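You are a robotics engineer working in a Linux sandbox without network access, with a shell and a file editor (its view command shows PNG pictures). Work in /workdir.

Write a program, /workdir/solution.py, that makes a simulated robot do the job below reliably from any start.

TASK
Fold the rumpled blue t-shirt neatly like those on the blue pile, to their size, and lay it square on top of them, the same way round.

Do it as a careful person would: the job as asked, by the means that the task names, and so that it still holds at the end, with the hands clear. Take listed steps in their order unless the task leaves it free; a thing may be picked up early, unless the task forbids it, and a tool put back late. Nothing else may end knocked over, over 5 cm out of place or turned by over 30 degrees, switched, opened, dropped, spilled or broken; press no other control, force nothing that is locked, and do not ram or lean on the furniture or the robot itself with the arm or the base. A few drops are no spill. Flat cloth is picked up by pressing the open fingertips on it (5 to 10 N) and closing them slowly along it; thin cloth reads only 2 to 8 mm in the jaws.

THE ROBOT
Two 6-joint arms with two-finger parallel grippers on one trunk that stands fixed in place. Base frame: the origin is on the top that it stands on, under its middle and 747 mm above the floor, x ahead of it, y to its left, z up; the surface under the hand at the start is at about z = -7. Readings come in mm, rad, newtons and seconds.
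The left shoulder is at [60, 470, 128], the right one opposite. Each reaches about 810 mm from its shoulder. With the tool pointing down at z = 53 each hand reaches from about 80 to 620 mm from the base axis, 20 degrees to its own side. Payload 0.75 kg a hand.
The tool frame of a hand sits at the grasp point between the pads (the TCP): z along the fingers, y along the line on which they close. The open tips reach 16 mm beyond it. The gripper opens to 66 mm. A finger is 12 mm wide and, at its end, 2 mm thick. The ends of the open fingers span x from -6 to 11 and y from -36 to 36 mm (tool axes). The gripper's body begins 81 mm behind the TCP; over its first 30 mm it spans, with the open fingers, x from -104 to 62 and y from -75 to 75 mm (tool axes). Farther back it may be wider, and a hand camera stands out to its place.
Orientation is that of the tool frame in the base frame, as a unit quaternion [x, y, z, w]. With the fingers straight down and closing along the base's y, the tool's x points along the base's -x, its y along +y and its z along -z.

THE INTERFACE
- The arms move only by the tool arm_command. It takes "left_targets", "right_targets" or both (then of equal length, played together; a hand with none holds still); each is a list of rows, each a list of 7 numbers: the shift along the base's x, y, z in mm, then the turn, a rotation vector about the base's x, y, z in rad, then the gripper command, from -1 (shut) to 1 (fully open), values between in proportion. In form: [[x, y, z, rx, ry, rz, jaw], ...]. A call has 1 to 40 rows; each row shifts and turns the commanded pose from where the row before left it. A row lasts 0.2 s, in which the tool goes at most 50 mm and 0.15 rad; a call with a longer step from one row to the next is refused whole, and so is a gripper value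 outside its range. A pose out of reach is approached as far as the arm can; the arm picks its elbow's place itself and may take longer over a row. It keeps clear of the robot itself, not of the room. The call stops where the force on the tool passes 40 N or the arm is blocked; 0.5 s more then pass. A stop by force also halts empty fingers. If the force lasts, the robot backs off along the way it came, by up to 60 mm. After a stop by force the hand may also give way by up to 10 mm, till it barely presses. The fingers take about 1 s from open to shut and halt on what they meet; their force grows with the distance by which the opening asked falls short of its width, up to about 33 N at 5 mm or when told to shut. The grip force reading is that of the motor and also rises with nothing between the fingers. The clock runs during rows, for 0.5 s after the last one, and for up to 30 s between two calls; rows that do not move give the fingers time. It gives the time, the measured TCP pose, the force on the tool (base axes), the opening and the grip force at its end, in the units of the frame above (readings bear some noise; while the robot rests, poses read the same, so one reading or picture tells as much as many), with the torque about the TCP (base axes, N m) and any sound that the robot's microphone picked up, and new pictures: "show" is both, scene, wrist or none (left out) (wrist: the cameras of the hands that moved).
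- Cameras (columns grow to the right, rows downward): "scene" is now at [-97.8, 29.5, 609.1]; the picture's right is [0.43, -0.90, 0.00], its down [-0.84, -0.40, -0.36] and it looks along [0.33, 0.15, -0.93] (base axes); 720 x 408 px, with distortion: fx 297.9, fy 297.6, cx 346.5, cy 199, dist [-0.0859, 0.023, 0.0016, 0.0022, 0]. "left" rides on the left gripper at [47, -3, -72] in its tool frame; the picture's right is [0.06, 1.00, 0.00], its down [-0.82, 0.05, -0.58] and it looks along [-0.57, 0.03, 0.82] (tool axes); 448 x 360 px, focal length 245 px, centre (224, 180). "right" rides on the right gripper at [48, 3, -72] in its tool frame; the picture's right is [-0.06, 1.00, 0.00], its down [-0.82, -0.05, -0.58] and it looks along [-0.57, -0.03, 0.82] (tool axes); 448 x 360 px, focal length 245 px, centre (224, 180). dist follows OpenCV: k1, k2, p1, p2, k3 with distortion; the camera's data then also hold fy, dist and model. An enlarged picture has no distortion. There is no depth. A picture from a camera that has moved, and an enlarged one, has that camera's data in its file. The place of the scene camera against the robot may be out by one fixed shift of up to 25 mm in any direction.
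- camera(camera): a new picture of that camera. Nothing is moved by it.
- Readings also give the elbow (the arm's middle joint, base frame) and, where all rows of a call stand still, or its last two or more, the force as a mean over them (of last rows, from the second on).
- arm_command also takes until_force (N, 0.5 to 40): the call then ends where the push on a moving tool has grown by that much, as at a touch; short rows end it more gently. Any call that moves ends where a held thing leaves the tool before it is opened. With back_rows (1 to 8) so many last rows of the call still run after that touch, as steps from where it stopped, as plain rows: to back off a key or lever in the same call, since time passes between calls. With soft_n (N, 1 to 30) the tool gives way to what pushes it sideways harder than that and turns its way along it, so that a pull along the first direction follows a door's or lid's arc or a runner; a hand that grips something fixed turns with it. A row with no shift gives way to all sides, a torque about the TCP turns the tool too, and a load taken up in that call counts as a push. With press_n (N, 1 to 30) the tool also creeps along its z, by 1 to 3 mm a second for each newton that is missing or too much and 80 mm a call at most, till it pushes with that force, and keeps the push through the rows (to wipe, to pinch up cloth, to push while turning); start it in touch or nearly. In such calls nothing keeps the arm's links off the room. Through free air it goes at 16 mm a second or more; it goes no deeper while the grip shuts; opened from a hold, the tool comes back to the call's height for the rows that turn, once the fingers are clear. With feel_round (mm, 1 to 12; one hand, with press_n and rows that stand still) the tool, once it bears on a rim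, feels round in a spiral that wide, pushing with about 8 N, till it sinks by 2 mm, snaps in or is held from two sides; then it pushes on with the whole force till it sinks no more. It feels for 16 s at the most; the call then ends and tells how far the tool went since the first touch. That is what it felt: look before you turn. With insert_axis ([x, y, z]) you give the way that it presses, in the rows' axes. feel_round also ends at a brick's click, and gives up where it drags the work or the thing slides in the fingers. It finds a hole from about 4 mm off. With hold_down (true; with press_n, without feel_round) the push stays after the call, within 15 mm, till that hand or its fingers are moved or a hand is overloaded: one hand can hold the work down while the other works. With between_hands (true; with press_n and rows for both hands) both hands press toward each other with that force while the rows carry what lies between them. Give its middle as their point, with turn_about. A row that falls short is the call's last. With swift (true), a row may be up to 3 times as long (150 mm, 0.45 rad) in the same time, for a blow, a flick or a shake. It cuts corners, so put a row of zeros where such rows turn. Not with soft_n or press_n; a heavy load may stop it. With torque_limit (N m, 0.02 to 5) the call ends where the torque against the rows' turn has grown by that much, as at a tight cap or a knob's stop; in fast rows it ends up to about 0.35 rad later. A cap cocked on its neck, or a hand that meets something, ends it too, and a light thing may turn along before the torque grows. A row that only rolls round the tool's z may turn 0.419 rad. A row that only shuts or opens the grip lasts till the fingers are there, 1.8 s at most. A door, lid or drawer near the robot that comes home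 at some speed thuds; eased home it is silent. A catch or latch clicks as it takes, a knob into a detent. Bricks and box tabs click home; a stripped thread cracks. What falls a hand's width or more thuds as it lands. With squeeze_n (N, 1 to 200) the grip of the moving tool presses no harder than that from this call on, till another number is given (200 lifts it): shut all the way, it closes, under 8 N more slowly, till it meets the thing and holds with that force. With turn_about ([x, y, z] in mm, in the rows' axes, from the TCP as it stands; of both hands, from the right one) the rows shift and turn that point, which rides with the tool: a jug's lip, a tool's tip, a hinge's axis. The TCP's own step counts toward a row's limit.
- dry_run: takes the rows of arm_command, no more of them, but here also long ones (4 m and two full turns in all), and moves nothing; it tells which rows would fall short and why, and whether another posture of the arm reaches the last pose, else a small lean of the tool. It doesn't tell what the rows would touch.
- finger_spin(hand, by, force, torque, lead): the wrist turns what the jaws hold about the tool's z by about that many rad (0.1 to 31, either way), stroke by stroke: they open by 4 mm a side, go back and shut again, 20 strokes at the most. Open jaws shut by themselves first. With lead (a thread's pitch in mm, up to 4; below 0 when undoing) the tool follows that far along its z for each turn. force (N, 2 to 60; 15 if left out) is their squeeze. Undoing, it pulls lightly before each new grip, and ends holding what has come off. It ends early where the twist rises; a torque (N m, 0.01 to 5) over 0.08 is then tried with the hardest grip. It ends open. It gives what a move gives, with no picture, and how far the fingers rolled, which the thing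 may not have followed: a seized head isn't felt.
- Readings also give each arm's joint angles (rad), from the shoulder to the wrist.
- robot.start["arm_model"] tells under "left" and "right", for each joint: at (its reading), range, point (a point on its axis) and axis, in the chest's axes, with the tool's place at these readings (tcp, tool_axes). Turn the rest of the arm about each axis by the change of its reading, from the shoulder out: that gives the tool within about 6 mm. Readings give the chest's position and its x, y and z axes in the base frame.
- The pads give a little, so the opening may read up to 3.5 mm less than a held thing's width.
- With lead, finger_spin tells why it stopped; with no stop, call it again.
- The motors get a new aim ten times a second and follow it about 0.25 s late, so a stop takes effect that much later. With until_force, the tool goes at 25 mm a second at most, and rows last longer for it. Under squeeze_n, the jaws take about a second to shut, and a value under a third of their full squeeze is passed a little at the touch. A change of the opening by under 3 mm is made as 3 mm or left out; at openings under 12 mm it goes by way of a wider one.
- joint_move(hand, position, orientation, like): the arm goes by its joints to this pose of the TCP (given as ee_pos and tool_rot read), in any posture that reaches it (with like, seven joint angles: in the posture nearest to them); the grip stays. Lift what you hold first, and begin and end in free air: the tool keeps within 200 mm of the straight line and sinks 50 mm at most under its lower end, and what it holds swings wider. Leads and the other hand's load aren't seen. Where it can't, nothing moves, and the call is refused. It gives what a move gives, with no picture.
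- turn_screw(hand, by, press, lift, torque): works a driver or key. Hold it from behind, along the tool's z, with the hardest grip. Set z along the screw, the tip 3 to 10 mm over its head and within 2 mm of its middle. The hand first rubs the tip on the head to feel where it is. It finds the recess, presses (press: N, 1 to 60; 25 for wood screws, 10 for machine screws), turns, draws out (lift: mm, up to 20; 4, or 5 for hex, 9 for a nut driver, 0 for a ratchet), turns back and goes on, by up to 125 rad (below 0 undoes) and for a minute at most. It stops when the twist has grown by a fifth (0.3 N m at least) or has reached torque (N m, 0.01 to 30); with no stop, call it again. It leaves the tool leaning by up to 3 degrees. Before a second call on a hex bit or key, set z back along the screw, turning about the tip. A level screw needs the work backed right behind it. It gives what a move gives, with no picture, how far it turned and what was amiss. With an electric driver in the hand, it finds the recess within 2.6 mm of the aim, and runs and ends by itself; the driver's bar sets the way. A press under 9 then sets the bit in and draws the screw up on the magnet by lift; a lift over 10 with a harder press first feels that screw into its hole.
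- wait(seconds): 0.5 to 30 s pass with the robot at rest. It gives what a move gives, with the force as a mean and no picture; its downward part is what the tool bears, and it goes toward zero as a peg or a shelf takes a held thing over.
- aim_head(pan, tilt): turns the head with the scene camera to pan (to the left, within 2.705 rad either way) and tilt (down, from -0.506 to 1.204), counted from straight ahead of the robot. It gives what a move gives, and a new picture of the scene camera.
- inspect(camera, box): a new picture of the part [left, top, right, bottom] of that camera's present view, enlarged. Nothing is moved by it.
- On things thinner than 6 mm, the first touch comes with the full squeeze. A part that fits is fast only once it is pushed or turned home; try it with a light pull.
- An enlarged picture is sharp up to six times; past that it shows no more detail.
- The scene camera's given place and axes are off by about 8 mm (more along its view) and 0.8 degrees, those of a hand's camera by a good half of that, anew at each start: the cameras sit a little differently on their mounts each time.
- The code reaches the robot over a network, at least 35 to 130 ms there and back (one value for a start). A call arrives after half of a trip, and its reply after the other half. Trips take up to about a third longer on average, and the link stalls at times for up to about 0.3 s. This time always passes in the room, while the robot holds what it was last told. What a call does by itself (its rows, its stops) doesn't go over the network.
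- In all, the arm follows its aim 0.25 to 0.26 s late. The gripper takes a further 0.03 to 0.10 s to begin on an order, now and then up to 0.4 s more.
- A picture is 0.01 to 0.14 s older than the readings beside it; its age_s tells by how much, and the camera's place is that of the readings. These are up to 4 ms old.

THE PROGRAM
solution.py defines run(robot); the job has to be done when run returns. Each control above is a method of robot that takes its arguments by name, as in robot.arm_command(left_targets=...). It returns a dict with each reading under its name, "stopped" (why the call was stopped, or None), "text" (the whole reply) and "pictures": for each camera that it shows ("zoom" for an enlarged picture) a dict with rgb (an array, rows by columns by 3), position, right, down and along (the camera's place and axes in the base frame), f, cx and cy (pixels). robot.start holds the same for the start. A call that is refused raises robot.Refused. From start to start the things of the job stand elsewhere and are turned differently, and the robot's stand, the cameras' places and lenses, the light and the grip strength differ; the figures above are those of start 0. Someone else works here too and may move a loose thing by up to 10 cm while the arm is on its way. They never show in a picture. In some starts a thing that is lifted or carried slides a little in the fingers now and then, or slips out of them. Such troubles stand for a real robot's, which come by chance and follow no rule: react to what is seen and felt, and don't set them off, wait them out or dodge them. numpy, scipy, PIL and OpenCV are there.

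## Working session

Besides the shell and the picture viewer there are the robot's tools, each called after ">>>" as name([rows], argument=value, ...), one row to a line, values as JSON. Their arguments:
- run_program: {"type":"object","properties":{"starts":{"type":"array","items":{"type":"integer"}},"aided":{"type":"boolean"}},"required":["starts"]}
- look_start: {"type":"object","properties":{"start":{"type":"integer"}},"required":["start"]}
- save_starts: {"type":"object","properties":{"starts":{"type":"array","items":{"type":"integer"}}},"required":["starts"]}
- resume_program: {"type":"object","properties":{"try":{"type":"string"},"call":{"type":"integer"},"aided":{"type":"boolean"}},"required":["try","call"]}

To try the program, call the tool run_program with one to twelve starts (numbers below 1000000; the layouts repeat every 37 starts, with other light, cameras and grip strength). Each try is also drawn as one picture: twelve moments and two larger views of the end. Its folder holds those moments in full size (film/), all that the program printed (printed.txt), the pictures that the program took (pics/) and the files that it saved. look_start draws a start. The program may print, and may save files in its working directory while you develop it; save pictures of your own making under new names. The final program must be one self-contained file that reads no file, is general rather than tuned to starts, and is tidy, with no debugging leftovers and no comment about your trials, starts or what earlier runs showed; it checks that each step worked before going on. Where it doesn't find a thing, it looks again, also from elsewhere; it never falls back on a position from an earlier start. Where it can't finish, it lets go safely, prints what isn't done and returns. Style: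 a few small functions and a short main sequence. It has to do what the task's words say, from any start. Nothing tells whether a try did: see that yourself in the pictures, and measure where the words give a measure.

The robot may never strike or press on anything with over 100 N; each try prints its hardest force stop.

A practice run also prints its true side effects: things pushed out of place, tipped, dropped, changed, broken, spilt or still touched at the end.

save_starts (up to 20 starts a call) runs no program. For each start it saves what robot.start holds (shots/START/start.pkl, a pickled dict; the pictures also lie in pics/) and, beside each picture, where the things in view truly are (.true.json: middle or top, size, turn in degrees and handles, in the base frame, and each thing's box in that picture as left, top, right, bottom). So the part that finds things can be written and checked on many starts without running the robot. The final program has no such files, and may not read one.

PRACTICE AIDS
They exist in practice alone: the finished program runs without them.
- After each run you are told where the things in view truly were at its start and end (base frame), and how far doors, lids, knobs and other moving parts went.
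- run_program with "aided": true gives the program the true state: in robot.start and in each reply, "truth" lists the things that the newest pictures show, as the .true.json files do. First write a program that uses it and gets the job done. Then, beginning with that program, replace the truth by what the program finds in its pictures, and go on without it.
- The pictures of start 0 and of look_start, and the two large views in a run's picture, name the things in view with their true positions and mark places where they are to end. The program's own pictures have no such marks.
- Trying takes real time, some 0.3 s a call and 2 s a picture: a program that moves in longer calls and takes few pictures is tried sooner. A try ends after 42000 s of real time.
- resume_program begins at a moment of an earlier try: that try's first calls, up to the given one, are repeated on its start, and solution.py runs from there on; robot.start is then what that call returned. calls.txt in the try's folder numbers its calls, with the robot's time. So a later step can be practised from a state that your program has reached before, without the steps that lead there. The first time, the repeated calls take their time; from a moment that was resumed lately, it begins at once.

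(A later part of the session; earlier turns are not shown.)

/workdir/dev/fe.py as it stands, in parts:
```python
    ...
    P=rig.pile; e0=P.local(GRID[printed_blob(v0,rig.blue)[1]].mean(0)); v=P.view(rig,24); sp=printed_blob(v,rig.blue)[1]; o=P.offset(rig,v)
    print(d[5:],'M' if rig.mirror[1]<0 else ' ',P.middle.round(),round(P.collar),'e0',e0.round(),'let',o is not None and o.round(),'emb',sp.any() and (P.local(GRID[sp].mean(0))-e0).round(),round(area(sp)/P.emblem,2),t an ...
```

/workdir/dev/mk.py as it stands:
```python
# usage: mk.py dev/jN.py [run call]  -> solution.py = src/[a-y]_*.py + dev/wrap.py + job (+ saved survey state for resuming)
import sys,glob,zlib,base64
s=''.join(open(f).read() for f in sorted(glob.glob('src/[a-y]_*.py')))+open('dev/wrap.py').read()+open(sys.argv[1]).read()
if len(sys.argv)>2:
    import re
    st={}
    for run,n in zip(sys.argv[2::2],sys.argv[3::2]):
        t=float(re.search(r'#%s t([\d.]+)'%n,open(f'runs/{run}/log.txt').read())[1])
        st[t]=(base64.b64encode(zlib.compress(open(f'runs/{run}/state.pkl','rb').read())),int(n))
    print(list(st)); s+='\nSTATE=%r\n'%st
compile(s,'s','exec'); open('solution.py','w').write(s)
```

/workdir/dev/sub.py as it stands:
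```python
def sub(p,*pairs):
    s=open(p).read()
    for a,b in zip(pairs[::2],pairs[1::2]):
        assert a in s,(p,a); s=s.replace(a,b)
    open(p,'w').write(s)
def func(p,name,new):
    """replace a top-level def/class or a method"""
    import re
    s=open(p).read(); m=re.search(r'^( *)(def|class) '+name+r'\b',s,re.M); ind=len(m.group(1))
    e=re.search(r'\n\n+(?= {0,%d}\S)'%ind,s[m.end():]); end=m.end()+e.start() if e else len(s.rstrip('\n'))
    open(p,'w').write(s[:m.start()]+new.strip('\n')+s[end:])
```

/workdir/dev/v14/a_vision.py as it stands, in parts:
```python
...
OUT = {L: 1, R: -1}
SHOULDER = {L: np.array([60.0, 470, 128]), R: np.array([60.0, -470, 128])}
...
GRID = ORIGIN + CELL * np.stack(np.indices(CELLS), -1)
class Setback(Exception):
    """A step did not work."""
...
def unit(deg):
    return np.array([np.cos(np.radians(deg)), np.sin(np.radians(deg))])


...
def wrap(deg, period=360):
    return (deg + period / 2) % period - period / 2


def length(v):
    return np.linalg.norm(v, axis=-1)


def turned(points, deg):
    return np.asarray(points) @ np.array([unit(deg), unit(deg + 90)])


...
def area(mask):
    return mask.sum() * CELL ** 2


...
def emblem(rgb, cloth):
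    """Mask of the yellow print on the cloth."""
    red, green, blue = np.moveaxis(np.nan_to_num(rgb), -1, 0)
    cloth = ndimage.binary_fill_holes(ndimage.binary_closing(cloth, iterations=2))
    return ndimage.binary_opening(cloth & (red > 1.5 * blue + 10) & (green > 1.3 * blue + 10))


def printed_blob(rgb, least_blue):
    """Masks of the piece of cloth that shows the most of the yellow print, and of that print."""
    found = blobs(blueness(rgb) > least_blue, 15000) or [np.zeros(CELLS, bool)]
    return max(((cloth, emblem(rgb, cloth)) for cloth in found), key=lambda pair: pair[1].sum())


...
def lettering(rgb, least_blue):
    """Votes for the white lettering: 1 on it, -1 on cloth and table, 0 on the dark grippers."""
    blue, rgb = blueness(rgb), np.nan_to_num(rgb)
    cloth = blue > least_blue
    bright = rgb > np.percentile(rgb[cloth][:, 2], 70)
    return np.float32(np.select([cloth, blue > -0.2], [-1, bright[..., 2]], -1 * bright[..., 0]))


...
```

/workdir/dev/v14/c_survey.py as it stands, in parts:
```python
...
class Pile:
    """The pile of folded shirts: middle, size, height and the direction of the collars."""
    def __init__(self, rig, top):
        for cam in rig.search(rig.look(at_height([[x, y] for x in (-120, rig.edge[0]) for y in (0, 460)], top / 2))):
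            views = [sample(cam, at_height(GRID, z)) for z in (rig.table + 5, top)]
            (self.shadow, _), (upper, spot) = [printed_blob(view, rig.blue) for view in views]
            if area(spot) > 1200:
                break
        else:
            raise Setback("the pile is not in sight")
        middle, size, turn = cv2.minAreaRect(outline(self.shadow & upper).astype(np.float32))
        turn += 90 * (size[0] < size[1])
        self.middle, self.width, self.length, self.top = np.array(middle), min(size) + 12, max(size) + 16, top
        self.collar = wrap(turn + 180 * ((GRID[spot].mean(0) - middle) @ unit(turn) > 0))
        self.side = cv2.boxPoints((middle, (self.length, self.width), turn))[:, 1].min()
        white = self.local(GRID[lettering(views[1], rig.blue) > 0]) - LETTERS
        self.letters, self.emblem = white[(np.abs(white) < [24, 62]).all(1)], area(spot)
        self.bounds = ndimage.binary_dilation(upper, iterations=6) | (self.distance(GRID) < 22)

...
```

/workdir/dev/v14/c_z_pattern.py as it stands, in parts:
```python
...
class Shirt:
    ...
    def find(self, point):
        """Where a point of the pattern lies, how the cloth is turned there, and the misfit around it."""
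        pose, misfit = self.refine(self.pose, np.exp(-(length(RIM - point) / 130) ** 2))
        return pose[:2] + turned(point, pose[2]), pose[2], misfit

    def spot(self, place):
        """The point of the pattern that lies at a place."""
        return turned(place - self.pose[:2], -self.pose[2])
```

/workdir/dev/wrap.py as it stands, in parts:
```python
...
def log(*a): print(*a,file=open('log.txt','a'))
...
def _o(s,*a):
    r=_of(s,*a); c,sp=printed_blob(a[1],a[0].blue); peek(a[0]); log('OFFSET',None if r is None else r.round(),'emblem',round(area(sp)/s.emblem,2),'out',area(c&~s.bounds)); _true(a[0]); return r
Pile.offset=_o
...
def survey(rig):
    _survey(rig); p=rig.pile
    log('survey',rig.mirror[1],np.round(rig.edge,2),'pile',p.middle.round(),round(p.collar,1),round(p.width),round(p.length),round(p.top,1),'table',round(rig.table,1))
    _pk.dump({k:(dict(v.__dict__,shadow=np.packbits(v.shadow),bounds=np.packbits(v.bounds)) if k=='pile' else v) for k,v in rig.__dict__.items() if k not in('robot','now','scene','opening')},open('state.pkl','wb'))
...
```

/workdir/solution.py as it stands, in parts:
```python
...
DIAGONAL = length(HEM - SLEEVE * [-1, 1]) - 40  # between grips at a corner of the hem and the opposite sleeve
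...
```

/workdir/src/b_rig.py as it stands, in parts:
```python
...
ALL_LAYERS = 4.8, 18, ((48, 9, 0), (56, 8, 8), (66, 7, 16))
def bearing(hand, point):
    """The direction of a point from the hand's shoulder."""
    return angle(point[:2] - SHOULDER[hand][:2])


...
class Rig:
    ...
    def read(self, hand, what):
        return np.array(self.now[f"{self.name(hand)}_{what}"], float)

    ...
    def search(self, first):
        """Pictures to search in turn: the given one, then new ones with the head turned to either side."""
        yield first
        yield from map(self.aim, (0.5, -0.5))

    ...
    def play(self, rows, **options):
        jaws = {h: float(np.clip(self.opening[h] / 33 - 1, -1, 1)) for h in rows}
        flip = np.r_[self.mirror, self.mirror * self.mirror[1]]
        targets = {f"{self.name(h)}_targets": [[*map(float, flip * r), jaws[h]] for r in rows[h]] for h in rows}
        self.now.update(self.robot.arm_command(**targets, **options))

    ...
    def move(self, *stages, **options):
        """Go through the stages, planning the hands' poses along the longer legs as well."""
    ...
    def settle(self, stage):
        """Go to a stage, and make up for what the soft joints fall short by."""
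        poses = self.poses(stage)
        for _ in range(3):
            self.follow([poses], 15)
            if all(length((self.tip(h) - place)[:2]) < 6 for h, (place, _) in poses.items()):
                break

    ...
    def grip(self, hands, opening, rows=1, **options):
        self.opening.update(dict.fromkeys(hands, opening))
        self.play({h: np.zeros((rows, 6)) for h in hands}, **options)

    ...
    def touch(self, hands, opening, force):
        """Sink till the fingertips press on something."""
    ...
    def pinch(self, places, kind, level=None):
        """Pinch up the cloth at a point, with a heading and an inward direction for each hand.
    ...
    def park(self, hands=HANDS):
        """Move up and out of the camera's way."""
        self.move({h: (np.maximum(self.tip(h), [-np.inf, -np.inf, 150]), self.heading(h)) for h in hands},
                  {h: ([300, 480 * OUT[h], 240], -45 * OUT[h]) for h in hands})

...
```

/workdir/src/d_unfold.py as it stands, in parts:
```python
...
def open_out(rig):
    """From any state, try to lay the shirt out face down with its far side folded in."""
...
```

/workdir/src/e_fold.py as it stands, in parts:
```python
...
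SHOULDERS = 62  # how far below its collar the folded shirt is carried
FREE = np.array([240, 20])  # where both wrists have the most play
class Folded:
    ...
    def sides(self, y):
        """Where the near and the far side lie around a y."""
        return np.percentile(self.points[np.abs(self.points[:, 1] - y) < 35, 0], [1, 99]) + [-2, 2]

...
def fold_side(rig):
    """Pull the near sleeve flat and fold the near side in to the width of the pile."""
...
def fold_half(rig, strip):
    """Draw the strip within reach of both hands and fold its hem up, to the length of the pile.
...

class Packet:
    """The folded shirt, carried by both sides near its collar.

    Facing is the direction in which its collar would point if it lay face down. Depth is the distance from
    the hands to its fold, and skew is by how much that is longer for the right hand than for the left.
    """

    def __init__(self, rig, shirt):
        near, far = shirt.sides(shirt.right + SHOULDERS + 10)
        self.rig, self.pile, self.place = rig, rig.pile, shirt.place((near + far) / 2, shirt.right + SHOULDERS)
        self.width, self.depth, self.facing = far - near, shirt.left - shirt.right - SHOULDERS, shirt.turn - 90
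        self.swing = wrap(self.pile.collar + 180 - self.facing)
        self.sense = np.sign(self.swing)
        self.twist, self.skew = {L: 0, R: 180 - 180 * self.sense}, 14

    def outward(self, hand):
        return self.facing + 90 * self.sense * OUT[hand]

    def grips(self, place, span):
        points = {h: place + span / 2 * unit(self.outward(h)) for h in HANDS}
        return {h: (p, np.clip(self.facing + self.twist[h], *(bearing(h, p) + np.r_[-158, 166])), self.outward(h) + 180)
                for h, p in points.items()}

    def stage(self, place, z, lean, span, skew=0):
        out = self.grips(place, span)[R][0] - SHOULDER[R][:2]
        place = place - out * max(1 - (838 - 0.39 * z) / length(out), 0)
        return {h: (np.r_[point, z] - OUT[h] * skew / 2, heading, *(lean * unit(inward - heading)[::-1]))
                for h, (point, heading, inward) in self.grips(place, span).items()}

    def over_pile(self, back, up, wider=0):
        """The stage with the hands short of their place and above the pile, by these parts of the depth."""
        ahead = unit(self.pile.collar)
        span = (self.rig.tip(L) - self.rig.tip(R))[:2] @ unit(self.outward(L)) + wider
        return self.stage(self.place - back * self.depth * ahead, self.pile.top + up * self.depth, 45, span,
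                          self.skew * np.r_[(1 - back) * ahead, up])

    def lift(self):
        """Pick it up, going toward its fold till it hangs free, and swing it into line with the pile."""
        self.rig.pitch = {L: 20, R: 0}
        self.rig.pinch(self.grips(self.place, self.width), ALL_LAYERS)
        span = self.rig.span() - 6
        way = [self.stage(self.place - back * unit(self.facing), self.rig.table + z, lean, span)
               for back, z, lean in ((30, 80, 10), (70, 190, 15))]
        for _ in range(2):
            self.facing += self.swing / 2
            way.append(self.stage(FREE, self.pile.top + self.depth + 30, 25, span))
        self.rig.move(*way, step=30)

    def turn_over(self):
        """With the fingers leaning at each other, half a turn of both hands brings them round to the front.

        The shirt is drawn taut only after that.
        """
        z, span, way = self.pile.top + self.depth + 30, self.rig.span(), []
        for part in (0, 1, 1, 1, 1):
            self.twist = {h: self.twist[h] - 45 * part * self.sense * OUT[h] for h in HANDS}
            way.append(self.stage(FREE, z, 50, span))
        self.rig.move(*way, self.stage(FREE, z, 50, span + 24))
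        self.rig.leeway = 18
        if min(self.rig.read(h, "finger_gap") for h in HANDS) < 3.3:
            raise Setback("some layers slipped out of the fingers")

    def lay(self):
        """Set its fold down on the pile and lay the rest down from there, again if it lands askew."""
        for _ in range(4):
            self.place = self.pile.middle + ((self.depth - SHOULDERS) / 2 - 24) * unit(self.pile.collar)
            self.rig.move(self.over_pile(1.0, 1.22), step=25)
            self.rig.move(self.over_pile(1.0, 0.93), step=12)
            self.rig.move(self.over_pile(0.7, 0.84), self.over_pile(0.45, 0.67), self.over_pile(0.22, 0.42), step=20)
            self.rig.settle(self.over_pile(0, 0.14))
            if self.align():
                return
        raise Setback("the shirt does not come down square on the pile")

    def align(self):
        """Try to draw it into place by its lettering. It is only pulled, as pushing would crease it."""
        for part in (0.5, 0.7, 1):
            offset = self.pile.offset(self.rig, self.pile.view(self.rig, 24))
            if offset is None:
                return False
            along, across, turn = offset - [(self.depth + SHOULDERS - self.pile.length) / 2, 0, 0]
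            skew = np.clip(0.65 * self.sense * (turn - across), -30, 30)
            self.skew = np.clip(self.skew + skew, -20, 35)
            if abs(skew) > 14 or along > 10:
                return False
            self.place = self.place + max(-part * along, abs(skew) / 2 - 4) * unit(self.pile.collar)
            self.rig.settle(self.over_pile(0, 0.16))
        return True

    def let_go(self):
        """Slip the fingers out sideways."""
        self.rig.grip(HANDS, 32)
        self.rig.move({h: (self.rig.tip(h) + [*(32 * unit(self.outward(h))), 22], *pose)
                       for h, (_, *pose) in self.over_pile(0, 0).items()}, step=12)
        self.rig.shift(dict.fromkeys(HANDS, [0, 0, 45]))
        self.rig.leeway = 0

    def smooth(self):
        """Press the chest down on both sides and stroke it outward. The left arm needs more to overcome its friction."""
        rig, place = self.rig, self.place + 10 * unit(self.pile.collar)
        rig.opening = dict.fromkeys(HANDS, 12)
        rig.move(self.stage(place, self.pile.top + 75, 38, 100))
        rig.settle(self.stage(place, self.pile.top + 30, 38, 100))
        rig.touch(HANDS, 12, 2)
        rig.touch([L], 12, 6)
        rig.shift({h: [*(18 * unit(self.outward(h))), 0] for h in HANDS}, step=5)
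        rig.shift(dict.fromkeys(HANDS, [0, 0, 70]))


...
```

```bash
cd /workdir && for r in 046_start41 047_start41 048_start41 048_start46; do grep -B3 -A1 "passed its limit" runs/$r/log.txt | sed 's/ T\[.*//; s/stopped in row 1 (left hand): the force on the tool passed its//' | cut -c1-200; echo; done; cat runs/063_start163/printed.txt | head -5; grep -h -A1 "touch.grip.*F\[[-0-9]*,[-0-9]*,\(2[4-9]\|3.\)\]" runs/0{59,60,61,63}_*/log.txt | sed 's/ T\[.*//' | cut -c1-150 | head -24
```

```text
pinch.press.move #13 t21.5 r18  |r [95,-274,49] h145 t4 F[0,1,4] g40.0 
pinch.press.settle #14 t22.7 r22  |r [95,-274,6] h146 t3 F[0,0,6] g40.0 
pinch.press.grip #15 t24.4 r35  |r [96,-274,-2] h146 t3 F[-1,-1,20] g40.5 
take_tip.pinch.grip #16 t25.2 r42  limit at 55 N (th |r [95,-275,-2] h146 t3 F[1,2,0] g34.1 
take_tip.pinch.shift #17 t26.6 r48  |r [94,-279,29] h146 t2 F[0,1,-9] g14.3 

pinch.press.move #14 t21.7 r22  |r [95,-272,49] h144 t4 F[1,1,5] g40.0 
pinch.press.settle #15 t22.9 r28  |r [96,-273,6] h144 t3 F[1,1,6] g40.0 
pinch.press.grip #16 t24.6 r44  |r [96,-272,-2] h144 t3 F[0,-3,18] g40.5 
take_tip.pinch.grip #17 t25.4 r53  limit at 57 N (th |r [95,-274,-2] h144 t3 F[0,-1,0] g31.7 
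take_tip.pinch.shift #18 t26.4 r62  |r [94,-278,67] h144 t2 F[0,2,-6] g14.3 

pinch.press.move #14 t21.7 r20  |r [95,-272,49] h144 t4 F[0,1,4] g40.0 
pinch.press.settle #15 t22.9 r26  |r [96,-272,7] h144 t3 F[1,0,6] g40.0 
pinch.press.grip #16 t24.6 r39  |r [96,-272,-2] h144 t3 F[-1,0,16] g40.5 
take_tip.pinch.grip #17 t25.4 r48  limit at 56 N (th |r [94,-275,-2] h144 t3 F[0,-1,2] g32.6 
take_tip.pinch.shift #18 t26.4 r57  |r [94,-278,67] h145 t2 F[0,1,-7] g13.9 

pinch.press.move #12 t16.4 r14  |r [222,-323,51] h-26 t2 F[1,0,4] g40.0 
pinch.press.settle #13 t17.6 r20  |r [223,-323,4] h-27 t3 F[-1,2,4] g40.0 
pinch.press.grip #14 t19.1 r33  |r [223,-323,1] h-27 t3 F[-2,-1,16] g40.7 
take_tip.pinch.grip #15 t20.0 r43  limit at 66 N (th |r [220,-326,1] h-27 t2 F[1,1,4] g3.2 
take_tip.pinch.shift #16 t20.8 r53  |r [215,-331,28] h-27 t1 F[0,2,-7] g3.1 

press.touch.grip #78 t170.2 r2388  |l [172,63,-7] h-90 t3 F[0,-2,21] g40.5 |r [75,-233,-8] h91 t3 F[-3,-2,27] g39.7 
fold_side.pinch.grip #79 t171.6 r2418  |l [179,62,-6] h-89 t4 F[2,-1,18] g3.0 |r [79,-232,-7] h91 t3 F[4,-4,25] g2.5 
--
press.touch.grip #93 t183.0 r2612  |l [149,49,-4] h-93 t3 F[0,1,21] g40.3 |r [58,-229,-3] h87 t3 F[-3,-7,30] g40.1 
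fold_side.pinch.grip #94 t184.3 r2635  |l [156,48,-4] h-93 t4 F[2,2,16] g2.4 |r [62,-227,-3] h87 t4 F[3,-1,26] g2.6 
--
press.touch.grip #41 t75.3 r812  |l [140,95,-1] h-130 t3 F[0,2,24] g40.8 
take_tip.pinch.grip #42 t76.9 r864  |l [140,94,-2] h-130 t4 F[0,6,13] g2.6 
--
press.touch.grip #87 t181.9 r2572  |l [192,60,1] h-89 t1 F[1,-2,16] g39.6 |r [195,-301,-2] h92 t0 F[-2,-3,26] g40.3 
open_out.pinch.grip #88 t187.6 r2695  |l [189,59,0] h-89 t1 F[0,1,13] g1.9 |r [196,-299,-2] h92 t1 F[0,3,18] g4.1 
--
press.touch.grip #74 t172.4 r2723  |l [153,55,1] h-90 t3 F[0,0,19] g39.9 |r [54,-238,2] h90 t3 F[-1,-6,38] g39.3 
fold_side.pinch.grip #75 t174.1 r2752  |l [160,54,2] h-90 t4 F[3,0,16] g2.7 |r [57,-236,2] h91 t4 F[4,-3,30] g2.7 
--
press.touch.grip #334 t587.1 r7280  |r [132,-145,-3] h90 t3 F[-1,-3,26] g39.8 
take_tip.pinch.grip #335 t588.4 r7290  |r [133,-144,-4] h90 t4 F[0,-3,21] g2.6 
--
press.touch.grip #56 t106.0 r1796  |r [105,-86,-7] h144 t5 F[0,-5,24] g40.3 
take_tip.pinch.grip #57 t107.4 r1822  |r [107,-82,-6] h144 t6 F[0,-2,17] g3.1 
--
press.touch.grip #75 t165.2 r2426  |l [176,65,-7] h-90 t3 F[-1,1,23] g40.1 |r [72,-233,-8] h90 t3 F[-1,-2,28] g40.1 
fold_side.pinch.grip #76 t167.4 r2458  |l [183,63,-6] h-90 t4 F[2,4,18] g3.2 |r [75,-231,-7] h90 t4 F[3,-2,25] g2.5 
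--
```

```bash
cd /workdir && mkdir -p dev/v15 && cp src/*.py dev/v15/ && cp dev/v14/b_rig.py dev/v14/e_fold.py src/ && cat > tmp/ed.py <<'EOF'
exec(open('dev/sub.py').read())
sub('src/a_vision.py','binary_closing(cloth, iterations=2)','binary_closing(cloth, iterations=7)')
p='src/c_survey.py'
sub(p,"""        self.letters, self.emblem = white[(np.abs(white) < [24, 62]).all(1)], area(spot)
""","""        self.letters, self.emblem = white[(np.abs(white) < [24, 62]).all(1)], GRID[spot]
""")
func(p,'check','''
    def top_shirt(self, rig):
        """How the shirt on the pile lies: the shifts of its fold and of its collar, and what else is wrong with it."""
        view = self.view(rig, 20)
        (cloth, spot), offset = printed_blob(view, rig.blue), self.offset(rig, view)
        if offset is None or spot.sum() < 0.5 * len(self.emblem):
            raise Setback("the shirt does not lie flat on the pile")
        along, across = turned(GRID[spot].mean(0) - self.emblem.mean(0), -self.collar)
        slant = 0.5 * (across - offset[1] + offset[2])
        faults = {"is creased": spot.sum() < 0.78 * len(self.emblem), "sticks out": area(cloth & ~self.bounds) > 200,
                  "is turned": abs(slant) > 8, "is off the pile": length([along, across]) > 18}
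        ends = np.array([[offset[0], offset[1] - 0.3 * slant], [along, across + slant]])
        return ends, [fault for fault, found in faults.items() if found]
''')
s=open('src/e_fold.py').read(); s=s[:s.index('class Packet')]+'''class Packet:
    """The folded shirt, carried by both sides near its collar.

    Facing is the direction in which its collar would point if it lay face down, and depth is the distance
    from the hands to its fold.
    """

    def __init__(self, rig, shirt):
        near, far = shirt.sides(shirt.right + SHOULDERS + 10)
        self.rig, self.pile, self.place = rig, rig.pile, shirt.place((near + far) / 2, shirt.right + SHOULDERS)
        self.width, self.depth, self.facing = far - near, shirt.left - shirt.right - SHOULDERS, shirt.turn - 90
        self.swing = wrap(self.pile.collar + 180 - self.facing)
        self.sense = np.sign(self.swing)
        self.twist = {L: 0, R: 180 - 180 * self.sense}

    def outward(self, hand):
        return self.facing + 90 * self.sense * OUT[hand]

    def grips(self, place, span):
        points = {h: place + span / 2 * unit(self.outward(h)) for h in HANDS}
        return {h: (p, np.clip(self.facing + self.twist[h], *(bearing(h, p) + np.r_[-158, 166])), self.outward(h) + 180)
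                for h, p in points.items()}

    def stage(self, place, z, lean, span=None):
        """The hands part only a little in each move, so that the soft joints do not tear the shirt out of them."""
        span = span or min(self.width - 42, self.rig.span() + 7)
        out = self.grips(place, span)[R][0] - SHOULDER[R][:2]
        place = place - out * max(1 - (838 - 0.39 * z) / length(out), 0)
        return {h: ([*point, z], heading, *(lean * unit(inward - heading)[::-1]))
                for h, (point, heading, inward) in self.grips(place, span).items()}

    def lift(self):
        """Pick it up, going toward its fold till it hangs free, and swing it into line with the pile."""
        self.rig.pitch = {L: 20, R: 0}
        self.rig.pinch(self.grips(self.place, self.width - 35), ALL_LAYERS)
        span = self.rig.span() - 8
        way = [self.stage(self.place - back * unit(self.facing), self.rig.table + z, lean, span)
               for back, z, lean in ((30, 80, 10), (70, 190, 15))]
        for _ in range(2):
            self.facing += self.swing / 2
            way.append(self.stage(FREE, self.pile.top + self.depth + 30, 25, span))
        self.rig.move(*way, step=30)

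    def turn_over(self):
        """With the fingers leaning at each other, half a turn of both hands brings them round to the front."""
        way = []
        for part in (0, 1, 1, 1, 1):
            self.twist = {h: self.twist[h] - 45 * part * self.sense * OUT[h] for h in HANDS}
            way.append(self.stage(FREE, self.pile.top + self.depth + 30, 50, self.rig.span()))
        self.rig.move(*way)
        self.rig.leeway = 12
        if min(self.rig.read(h, "finger_gap") for h in HANDS) < 3.3:
            raise Setback("some layers slipped out of the fingers")

    def lay(self):
        """Set its fold down on the pile and lay the rest down from there, a little short of its place."""
        def above(back, z):
            place = self.place - back * (self.depth * unit(self.pile.collar) + 8 * unit(self.outward(L)))
            return self.stage(place, self.pile.top + z * self.depth, 45)
        self.place = self.pile.middle + ((self.depth - SHOULDERS) / 2 - 26) * unit(self.pile.collar)
        self.rig.move(above(1.0, 1.22), step=25)
        self.rig.move(above(1.0, 0.93), step=12)
        self.rig.move(above(0.7, 0.82), above(0.45, 0.63), above(0.22, 0.38), step=20)
        self.rig.settle(above(0, 0.14))

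    def align(self):
        """Draw it into place by its lettering. It is only pulled, as pushing would crease it."""
        for part in (0.5, 0.7, 1):
            offset = self.pile.offset(self.rig, self.pile.view(self.rig, 24))
            if offset is None:
                raise Setback("the shirt did not come down flat on the pile")
            along, across, turn = offset - [(self.depth + SHOULDERS - self.pile.length) / 2 - 2, 0, 0]
            turn = np.clip(0.3 * (across - turn), -9, 9)
            self.facing += turn
            self.place = self.place + max(-part * along, abs(turn) - 4) * unit(self.pile.collar)
            self.rig.settle(self.stage(self.place, self.pile.top + 26, 45))

    def let_go(self):
        """Slip the fingers out sideways."""
        self.rig.grip(HANDS, 32)
        self.rig.shift({h: [*(32 * unit(self.outward(h))), rise] for h, rise in zip(HANDS, (20, 30))}, step=12)
        self.rig.shift(dict.fromkeys(HANDS, [0, 0, 45]))
        self.rig.leeway, self.facing = 0, self.facing + wrap(self.pile.collar + 180 - self.facing)

    def stroke(self, ahead, span, spread, shift):
        """Press it down on both sides, so far ahead of the pile's middle, to spread it out and to shift it."""
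        rig, shift = self.rig, turned(shift, self.pile.collar)
        place = self.pile.middle + ahead * unit(self.pile.collar) - shift
        rig.opening = dict.fromkeys(HANDS, 12)
        rig.move(self.stage(place, self.pile.top + 75, 38, span))
        rig.settle(self.stage(place, self.pile.top + 28, 38, span))
        rig.touch(HANDS, 12, 2)
        rig.play({h: [[*(spread * unit(self.outward(h)) + shift) / 4, 0, 0, 0, 0]] * 4 for h in HANDS},
                 press_n=2, insert_axis=[0, 0, -1])
        rig.shift({h: [*(-0.3 * rig.read(h, "force")[:2] * -rig.mirror[:2]), 25] for h in HANDS})
        rig.move(self.stage(place + shift, self.pile.top + 75, 38, span + 2 * spread),
                 self.stage(self.place, self.pile.top + 85, 38, 220))

    def tidy(self):
        """Stroke it smooth, and draw the end that is most out of place square; gives what is still wrong."""
        self.stroke(50, 92, 19, [0, -4])
        for ahead, spread in ((72, 13), (60, 4), (60, 3), (60, 3)):
            (fold, collar), faults = self.pile.top_shirt(self.rig)
            if spread > 10 or abs(collar[1]) > max(abs(fold[1]), 9) or collar[0] < -14:
                self.stroke(ahead, 114, spread, np.clip(-collar - [6, 0], [0, -22], 22))
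            elif abs(fold[1]) > 9 or fold[0] > 14:
                self.stroke(-65, 100, spread, np.clip(-fold + [6, 0], -22, [0, 22]))
            else:
                break


def stack(rig, shirt):
    """Turn the folded shirt over and lay it square on the pile."""
    rig.pile = Pile(rig, rig.pile.top)
    packet = Packet(rig, shirt)
    packet.lift()
    packet.turn_over()
    packet.lay()
    packet.align()
    packet.let_go()
    packet.tidy()
    rig.park()
    for fault in rig.pile.top_shirt(rig)[1]:
        raise Setback(f"the folded shirt {fault}")
'''
open('src/e_fold.py','w').write(s)
sub('dev/wrap.py',"round(area(sp)/s.emblem,2)","round(sp.sum()/len(s.emblem),2),sp.any() and turned(GRID[sp].mean(0)-s.emblem.mean(0),-s.collar).round()")
EOF
python3 tmp/ed.py; grep -h "stack.smooth #\|stack.smooth.shift\|smooth.touch" runs/060_start{120,126,75,119}/log.txt | sed 's/ T\[.*//; s/ r[0-9]* / /; s/ g[0-9.]*//g' | grep -B1 -A1 "stack.smooth #" | grep -v "^--" | cut -c1-140
```

```text
smooth.touch.grip #147 t298.3  |l [194,270,75] h7 t40 F[-1,2,7] |r [206,185,61] h7 t41 F[1,2,6] 
stack.smooth #148 t299.7  |l [190,291,72] h7 t40 F[3,-9,4] |r [205,171,57] h7 t41 F[4,17,6] 
stack.smooth.shift #149 t300.7  |l [188,297,122] h8 t39 F[2,-2,-6] |r [205,164,86] h7 t38 F[0,0,-6] 
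smooth.touch.grip #160 t317.9  |l [219,283,70] h7 t40 F[0,1,8] |r [230,173,58] h7 t42 F[-1,0,5] 
stack.smooth #161 t319.2  |l [218,298,68] h7 t40 F[7,-10,3] |r [229,161,55] h8 t42 F[5,15,7] 
stack.smooth.shift #162 t320.3  |l [212,303,117] h8 t38 F[0,-3,-6] |r [230,153,80] h7 t39 F[-1,0,-6] 
smooth.touch.grip #268 t540.4  |l [158,273,77] h19 t46 F[0,-2,6] |r [184,193,61] h19 t40 F[1,2,5] 
stack.smooth #269 t541.8  |l [150,292,74] h18 t47 F[1,-10,0] |r [184,180,52] h18 t40 F[4,19,6] 
stack.smooth.shift #270 t542.7  |l [151,299,127] h17 t46 F[0,0,-7] |r [187,175,83] h18 t38 F[0,1,-6] 
smooth.touch.grip #279 t556.1  |l [178,282,65] h19 t27 F[0,0,7] |r [213,177,52] h20 t43 F[-2,-4,5] 
stack.smooth #280 t557.4  |l [174,295,63] h19 t27 F[4,-9,2] |r [213,167,51] h19 t43 F[4,18,7] 
stack.smooth.shift #281 t558.4  |l [170,302,112] h19 t26 F[0,-2,-6] |r [217,159,76] h18 t40 F[1,1,-6] 
smooth.touch.grip #128 t263.5  |l [218,323,78] h176 t19 F[1,0,4] |r [208,238,72] h177 t46 F[1,5,6] 
stack.smooth #129 t264.9  |l [219,345,72] h176 t20 F[5,-3,0] |r [205,224,68] h177 t47 F[3,19,7] 
stack.smooth.shift #130 t265.9  |l [216,347,125] h177 t20 F[2,-1,-7] |r [204,219,94] h176 t43 F[0,0,-5] 
smooth.touch.grip #137 t276.4  |l [192,338,73] h176 t19 F[0,1,5] |r [184,223,70] h177 t43 F[1,5,6] 
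stack.smooth #138 t277.8  |l [193,354,69] h176 t19 F[5,-4,0] |r [182,211,68] h177 t43 F[3,18,6] 
stack.smooth.shift #139 t278.8  |l [188,355,122] h177 t20 F[2,-1,-7] |r [180,205,96] h177 t40 F[0,0,-5] 
smooth.touch.grip #129 t266.7  |l [134,198,82] h-176 t40 F[1,0,4] |r [139,117,85] h-175 t41 F[0,2,4] 
stack.smooth #130 t268.1  |l [133,221,75] h-175 t40 F[4,-6,-3] |r [137,103,76] h-175 t40 F[1,14,5] 
stack.smooth.shift #131 t269.0  |l [131,223,129] h-175 t40 F[0,-1,-6] |r [137,95,112] h-175 t38 F[-1,0,-6] 
smooth.touch.grip #140 t282.3  |l [108,211,73] h-176 t41 F[0,-1,5] |r [117,95,81] h-175 t42 F[0,4,5] 
stack.smooth #141 t283.7  |l [107,227,66] h-175 t41 F[3,-7,-2] |r [116,82,74] h-175 t42 F[2,13,4] 
stack.smooth.shift #142 t284.7  |l [105,230,122] h-175 t41 F[-1,-2,-6] |r [115,76,112] h-176 t40 F[-1,-2,-5] 
```

```bash
cd /workdir && cat > tmp/ed.py <<'EOF'
exec(open('dev/sub.py').read())
p='src/e_fold.py'
func(p,'stroke','''
    def stroke(self, ahead, span, spread, shift=(0, 0)):
        """Press it down on both sides, so far ahead of the pile's middle, to spread it out and to shift it.

        The right arm presses harder than the left, and gets the shorter stroke.
        """
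        rig, shift = self.rig, turned(np.subtract(shift, [0, 0.3 * spread]), self.pile.collar)
        place = self.pile.middle + ahead * unit(self.pile.collar) - shift
        rig.opening = dict.fromkeys(HANDS, 12)
        rig.move(self.stage(place, self.pile.top + 75, 38, span))
        rig.settle(self.stage(place, self.pile.top + 28, 38, span))
        rig.touch(HANDS, 12, 2)
        rig.play({h: [[*(spread * unit(self.outward(h)) + shift) / 4, 0, 0, 0, 0]] * 4 for h in HANDS},
                 press_n=2, insert_axis=[0, 0, -1])
        rig.shift(dict.fromkeys(HANDS, [0, 0, 70]))
        rig.move(self.stage(self.place, self.pile.top + 85, 38, 220))
''')
func(p,'tidy','''
    def tidy(self):
        """Stroke it smooth, and draw the end that is more out of place square."""
        self.stroke(48, 92, 19)
        for ahead, spread in ((70, 12), (60, 4), (60, 3), (60, 3)):
            (fold, collar), _ = self.pile.top_shirt(self.rig)
            if spread > 10 or abs(collar[1]) > max(abs(fold[1]), 9) or collar[0] < -14:
                self.stroke(ahead, 114, spread, np.clip(-collar - [6, 0], [0, -22], 22))
            elif abs(fold[1]) > 9 or fold[0] > 14:
                self.stroke(-65, 100, spread, np.clip(-fold + [6, 0], -22, [0, 22]))
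            else:
                break
''')
EOF
python3 tmp/ed.py; cat > dev/j4.py <<'EOF'
STEPS=7
def job(rig):
    for k in range(4):
        try:
            if rig.pile is None: survey(rig)
            open_out(rig)
            log('== fold_side'); s=fold_side(rig)
            log('== fold_half'); p=fold_half(rig,s)
            log('== stack'); stack(rig,p)
            return log('DONE')
        except Setback as e:
            log('SETBACK',e)
            if rig.now['time']>120: return
EOF
cat >> dev/wrap.py <<'EOF'
_ts=Pile.top_shirt
def _t(s,rig):
    r=_ts(s,rig); log('TOP',r[0].round().astype(int).tolist(),r[1]); return r
Pile.top_shirt=_t
EOF
cat dev/fake.py dev/brief.py; sed -i 's/round(area(sp)\/P.emblem,2)/round(sp.sum()\/len(P.emblem),2)/' dev/fe.py; python3 dev/fe.py '060_start8*' | cut -c1-120
```

```text
# kinematic smoke test of the motion code: python3 dev/fake.py [pilex piley collar E]
exec(open('dev/off.py').read())
import pickle
a=[float(v) for v in sys.argv[1:5] if v!='-q'] or [176,163,186,420]
POSES=[]
class Fake:
    def __init__(s):
        s.start={'time':0,'stopped':None}
        for h in HANDS: s.start.update({h+'_ee_pos':np.array([300,480*OUT[h],240.]),h+'_tool_rot':[0,1,0,0],h+'_finger_gap':40,h+'_force':[0,0,20]})
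        s.n=dict(s.start)
    def arm_command(s,**k):
        out=[]
        for h in HANDS:
            rows=k.get(h+'_targets') or []
            for r in rows:
                assert length(r[:3])<=50 and length(r[3:6])<=.15,r
                s.n[h+'_ee_pos']=s.n[h+'_ee_pos']+r[:3]; s.n[h+'_tool_rot']=(Rotation.from_rotvec(r[3:6])*Rotation.from_quat(s.n[h+'_tool_rot'])).as_quat(); s.n[h+'_finger_gap']=max(33*(r[6]+1),5)
            n=len(rows) or 0
        return dict(s.n)
rig=Rig(Fake()); rig.edge=(a[3],0.0)
P=Pile.__new__(Pile); P.__dict__=dict(top=58,middle=np.array(a[:2]),width=189,length=229,collar=wrap(a[2]),side=a[1]-100,shadow=GRID[...,0]>1e9); rig.pile=P
Pile.offset=lambda *k:np.array([-12.,-8,2])
Pile.view=Pile.check=lambda *k:None
Pile=lambda *k:P
_poses=Rig.poses
def poses(s,stage):
    r=_poses(s,stage); POSES.append(r); t=[]
    for h,(p,q) in r.items():
        z=q.apply([0,0,1]); o=s.options(h,*stage[h]); i=np.argmin((o[0]*q.inv()).magnitude())
        e=(q*DOWN.inv()).as_euler('ZXY',degrees=True)
        t.append(f"{h[0]} {p.round().astype(int).tolist()} h{e[0]:.0f} r{e[1]:.0f} p{-e[2]:.0f} c{o[1][i]:.0f}")
    if '-q' not in sys.argv: print('  ',' | '.join(t))
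    return r
Rig.poses=poses
def poly(pts):
    m=np.zeros(CELLS,np.uint8); cv2.fillPoly(m,[np.int32([px(p) for p in pts])],1); return m>0
M=[]
Folded.sighted=lambda s,rig,g:np.array(g)
wr=peek=lambda *a:0
def shirt_view(rig,*k): return None,(M.pop(0) if len(M)>1 else M[0])
X=min(a[3]-18,372); Y=min(a[1]-95-55,70)+20
def rect(x0,x1,y0,y1): return poly([[x0,y0],[x1,y0],[x1,y1],[x0,y1]])
M[:]=[poly([[X-95+min(u,95),Y-v] for u,v in RIM]),rect(X-170,X,Y-418,Y)]
print('fold_side'); S=fold_side(rig)
F=min(P.side-30,70); BITE=30
M[:]=[rect(X-177,X-7,F-220,F)]
print('fold_half'); p=fold_half(rig,S)
print('stack'); stack(rig,p)
print('lay'); rig.opening={L:0,R:0}
for sp,hg in ((370,CORNERED),): lay_out(rig,sp,hg)
take_tip=lambda *a:0; print('trail'); trail(rig,L)
rig.opening[L]=0; print('clear'); rig.clear(); print('ok')
# usage: brief.py run... -> one compact line per try
import re,sys,glob
for d in sorted(sum([glob.glob('runs/'+x) for x in sys.argv[1:]],[])):
    o=[];last='';n=0;t=0;T=''
    for l in open(d+'/log.txt'):
        m=re.search(r'#(\d+) t([\d.]+) r\d+ ([^|]*)\|',l)
        if m:
            n,t=m[1],round(float(m[2]))
            if m[3].strip(): o.append(f'STOP#{n} {m[3][:30]}')
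        elif l.startswith('survey '): m=re.match(r'survey (\S+) \[\s*(\S+)',l); o.append(('M' if m[1][0]=='-' else '')+f'E{float(m[2]):.0f}')
        elif l.startswith('shirt'): o.append(re.match(r'shirt (\S+)',l)[1].lstrip('0'))
        elif l.startswith('HOLD'): o[-1]+='x' if 'None' in l else 'T' if 'left' in l else 'F'
        elif l.startswith('FOLDED'): last=l.split('size')[1].strip()
        elif l.startswith(('== fold_half','== stack')): o.append(f'[{last}]'); last=''
        elif l.startswith('OFFSET'): last=re.sub(r'\.(?=[ \]])','',l[7:].strip())
        elif l.startswith('TRUEP c'): T=re.sub(r'corners.*neck','neck',l[6:].strip()).replace(', ',',').split(' open')[0]
        elif l.startswith(('SETBACK','DONE','FAILED')): o.append(f'{last} {T} #{n} t{t} {l.strip()};'); last=T=''
        elif l.startswith('PILE'): o.append('PM'+re.sub(r'\.(?=[ \]])','',l[10:].strip()))
    print(d[5:].replace('_start',':'),re.sub(' +',' ',' '.join(o)))
060_start86   [155. 197.] 175 e0 [-14.   1.] let [-14. -15.  24.] emb [ 97. 118.] 0.01 c[-16,11]corners[[-100,-93],[86,-
060_start87   [172. 250.] -176 e0 [-13.   4.] let [ 7.  4. 12.] emb False 0.0 c[5,19]corners[[-63,-86],[112,-43],[116,99
```

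```bash
cd /workdir && cat > tmp/ed.py <<'EOF'
exec(open('dev/sub.py').read())
sub('src/a_vision.py','ndimage.binary_fill_holes(ndimage.binary_closing(cloth, iterations=7))','ndimage.binary_erosion(ndimage.binary_fill_holes(ndimage.binary_dilation(cloth, iterations=6)), iterations=9)')
sub('dev/fake.py','Pile.view=Pile.check=lambda *k:None','Pile.view=lambda *k:None\nTS=[[[0,3],[2,14]],[[0,18],[2,4]],[[0,3],[-19,4]],[[0,3],[2,4]],[[0,3],[2,4]]]\nPile.top_shirt=lambda *k:(np.array(TS.pop(0)),[])')
sub('dev/brief.py',"        elif l.startswith('TRUEP c')","        elif l.startswith('TOP'): o.append(l[4:l.find(']]')+2].replace(' ','')+'n'+re.search(r'neck \\[-?\\d+,(-?\\d+)',T)[1])\n        elif l.startswith('TRUEP c')")
EOF
python3 tmp/ed.py; python3 dev/fe.py '060_start8*' '059_*'| cut -c1-110; python3 dev/fake.py 200 250 180 420 | sed -n '/^stack/,/^lay/p' | tail -22; python3 dev/fake.py 130 225 4 640 | sed -n '/^stack/,/^lay/p' | tail -12
```

```text
059_start81 M [118. 218.] 5 e0 [-10.  -4.] let [-3.  2.  2.] emb [-5.  9.] 0.93 None
059_start84   [198. 261.] -179 e0 [-13.   3.] let [ 5.  1. -2.] emb [8. 1.] 1.01 None
059_start86   [155. 197.] 174 e0 [-14.   1.] let [-4.  9.  8.] emb [-9.  4.] 0.86 None
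059_start88   [257. 244.] 175 e0 [-13.   2.] let [-2. -3.  2.] emb [0. 7.] 0.85 None
059_start91   [209. 199.] -175 e0 [-12.   2.] let [ 9. -8. -4.] emb [  8. -12.] 0.98 None
059_start96   [201. 169.] -180 e0 [-13.   3.] let [ 6.  1. -2.] emb [9. 2.] 0.91 None
060_start86   [155. 197.] 175 e0 [-14.   1.] let [-14. -15.  24.] emb [-24.   1.] 0.62 c[-16,11]corners[[-100,
060_start87   [172. 250.] -176 e0 [-13.   4.] let [ 7.  4. 12.] emb [ 8. 19.] 0.94 c[5,19]corners[[-63,-86],[1
   l [178, 315, 80] h-180 r20 p15 c48 | r [178, 185, 80] h180 r-45 p-0 c0
   l [179, 315, 84] h177 r20 p12 c48 | r [172, 185, 84] h177 r-45 p-0 c0
   l [178, 315, 84] h174 r20 p9 c50 | r [165, 185, 84] h174 r-45 p-0 c0
   l [176, 314, 84] h171 r20 p6 c61 | r [156, 186, 84] h171 r-45 p-0 c0
   l [152, 290, 133] h-180 r30 p18 c5 | r [152, 198, 133] h180 r-40 p-0 c0
   l [152, 290, 86] h-180 r30 p9 c8 | r [152, 198, 86] h180 r-40 p-0 c0
   l [166, 360, 143] h-180 r20 p9 c27 | r [166, 140, 143] h180 r-40 p-0 c0
   l [130, 289, 133] h-180 r30 p21 c5 | r [130, 175, 133] h180 r-40 p-0 c0
   l [130, 289, 86] h-180 r25 p21 c13 | r [130, 175, 86] h180 r-40 p-0 c0
   l [166, 360, 143] h-180 r20 p9 c27 | r [166, 140, 143] h180 r-40 p-0 c0
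   l [265, 281, 133] h-180 r25 p9 c16 | r [265, 181, 133] h180 r-40 p-3 c1
   l [265, 281, 86] h-180 r20 p15 c25 | r [265, 181, 86] h180 r-40 p-0 c0
   l [166, 360, 143] h-180 r20 p9 c27 | r [166, 140, 143] h180 r-40 p-0 c0
   l [153, 302, 133] h-180 r30 p12 c6 | r [153, 188, 133] h180 r-40 p-0 c0
   l [153, 302, 86] h-180 r25 p15 c13 | r [153, 188, 86] h180 r-40 p-0 c0
   l [166, 360, 143] h-180 r20 p9 c27 | r [166, 140, 143] h180 r-40 p-0 c0
   l [166, 360, 150] h-180 r0 p21 c0 | r [166, 140, 150] h-180 r-25 p-0 c47
   l [199, 390, 172] h-146 r0 p21 c0 | r [199, -15, 172] h146 r0 p-0 c0
   l [233, 420, 195] h-112 r0 p21 c0 | r [233, -170, 195] h112 r0 p-0 c0
   l [266, 450, 218] h-79 r0 p21 c0 | r [266, -325, 218] h79 r0 p-0 c0
   l [300, 480, 240] h-45 r0 p21 c0 | r [300, -480, 240] h45 r0 p-0 c0
lay
   l [60, 289, 133] h4 r-30 p36 c11 | r [67, 190, 133] h4 r40 p-0 c0
   l [60, 289, 86] h4 r-20 p33 c29 | r [67, 190, 86] h4 r40 p-0 c0
   l [156, 337, 143] h4 r-25 p-9 c34 | r [172, 118, 143] h4 r40 p-0 c0
   l [173, 290, 133] h4 r-30 p9 c8 | r [181, 176, 133] h4 r40 p-0 c0
   l [173, 290, 86] h4 r-35 p-0 c11 | r [181, 176, 86] h4 r40 p-0 c0
   l [156, 337, 143] h4 r-25 p-9 c34 | r [172, 118, 143] h4 r40 p-0 c0
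   l [156, 337, 150] h4 r0 p21 c0 | r [172, 118, 150] h4 r15 p21 c28
   l [192, 373, 172] h-8 r0 p18 c0 | r [204, -32, 172] h14 r0 p-0 c0
   l [228, 409, 195] h-21 r0 p21 c0 | r [236, -181, 195] h25 r0 p-0 c0
   l [264, 444, 218] h-33 r0 p21 c0 | r [268, -331, 218] h35 r0 p-0 c0
   l [300, 480, 240] h-45 r0 p21 c0 | r [300, -480, 240] h45 r0 p-0 c0
lay
```

```bash
cd /workdir && sed -i 's/spot.sum() < 0.5 \* len(self.emblem)/spot.sum() < 0.3 * len(self.emblem)/' src/c_survey.py && python3 dev/mk.py dev/j4.py && grep -c "def tidy\|def top_shirt\|^DIAGONAL\|ALL_LAYERS = 4.8, ((66" solution.py && tail -14 solution.py | head -3
```

```text
4
Pile.top_shirt=_t
STEPS=7
def job(rig):
```

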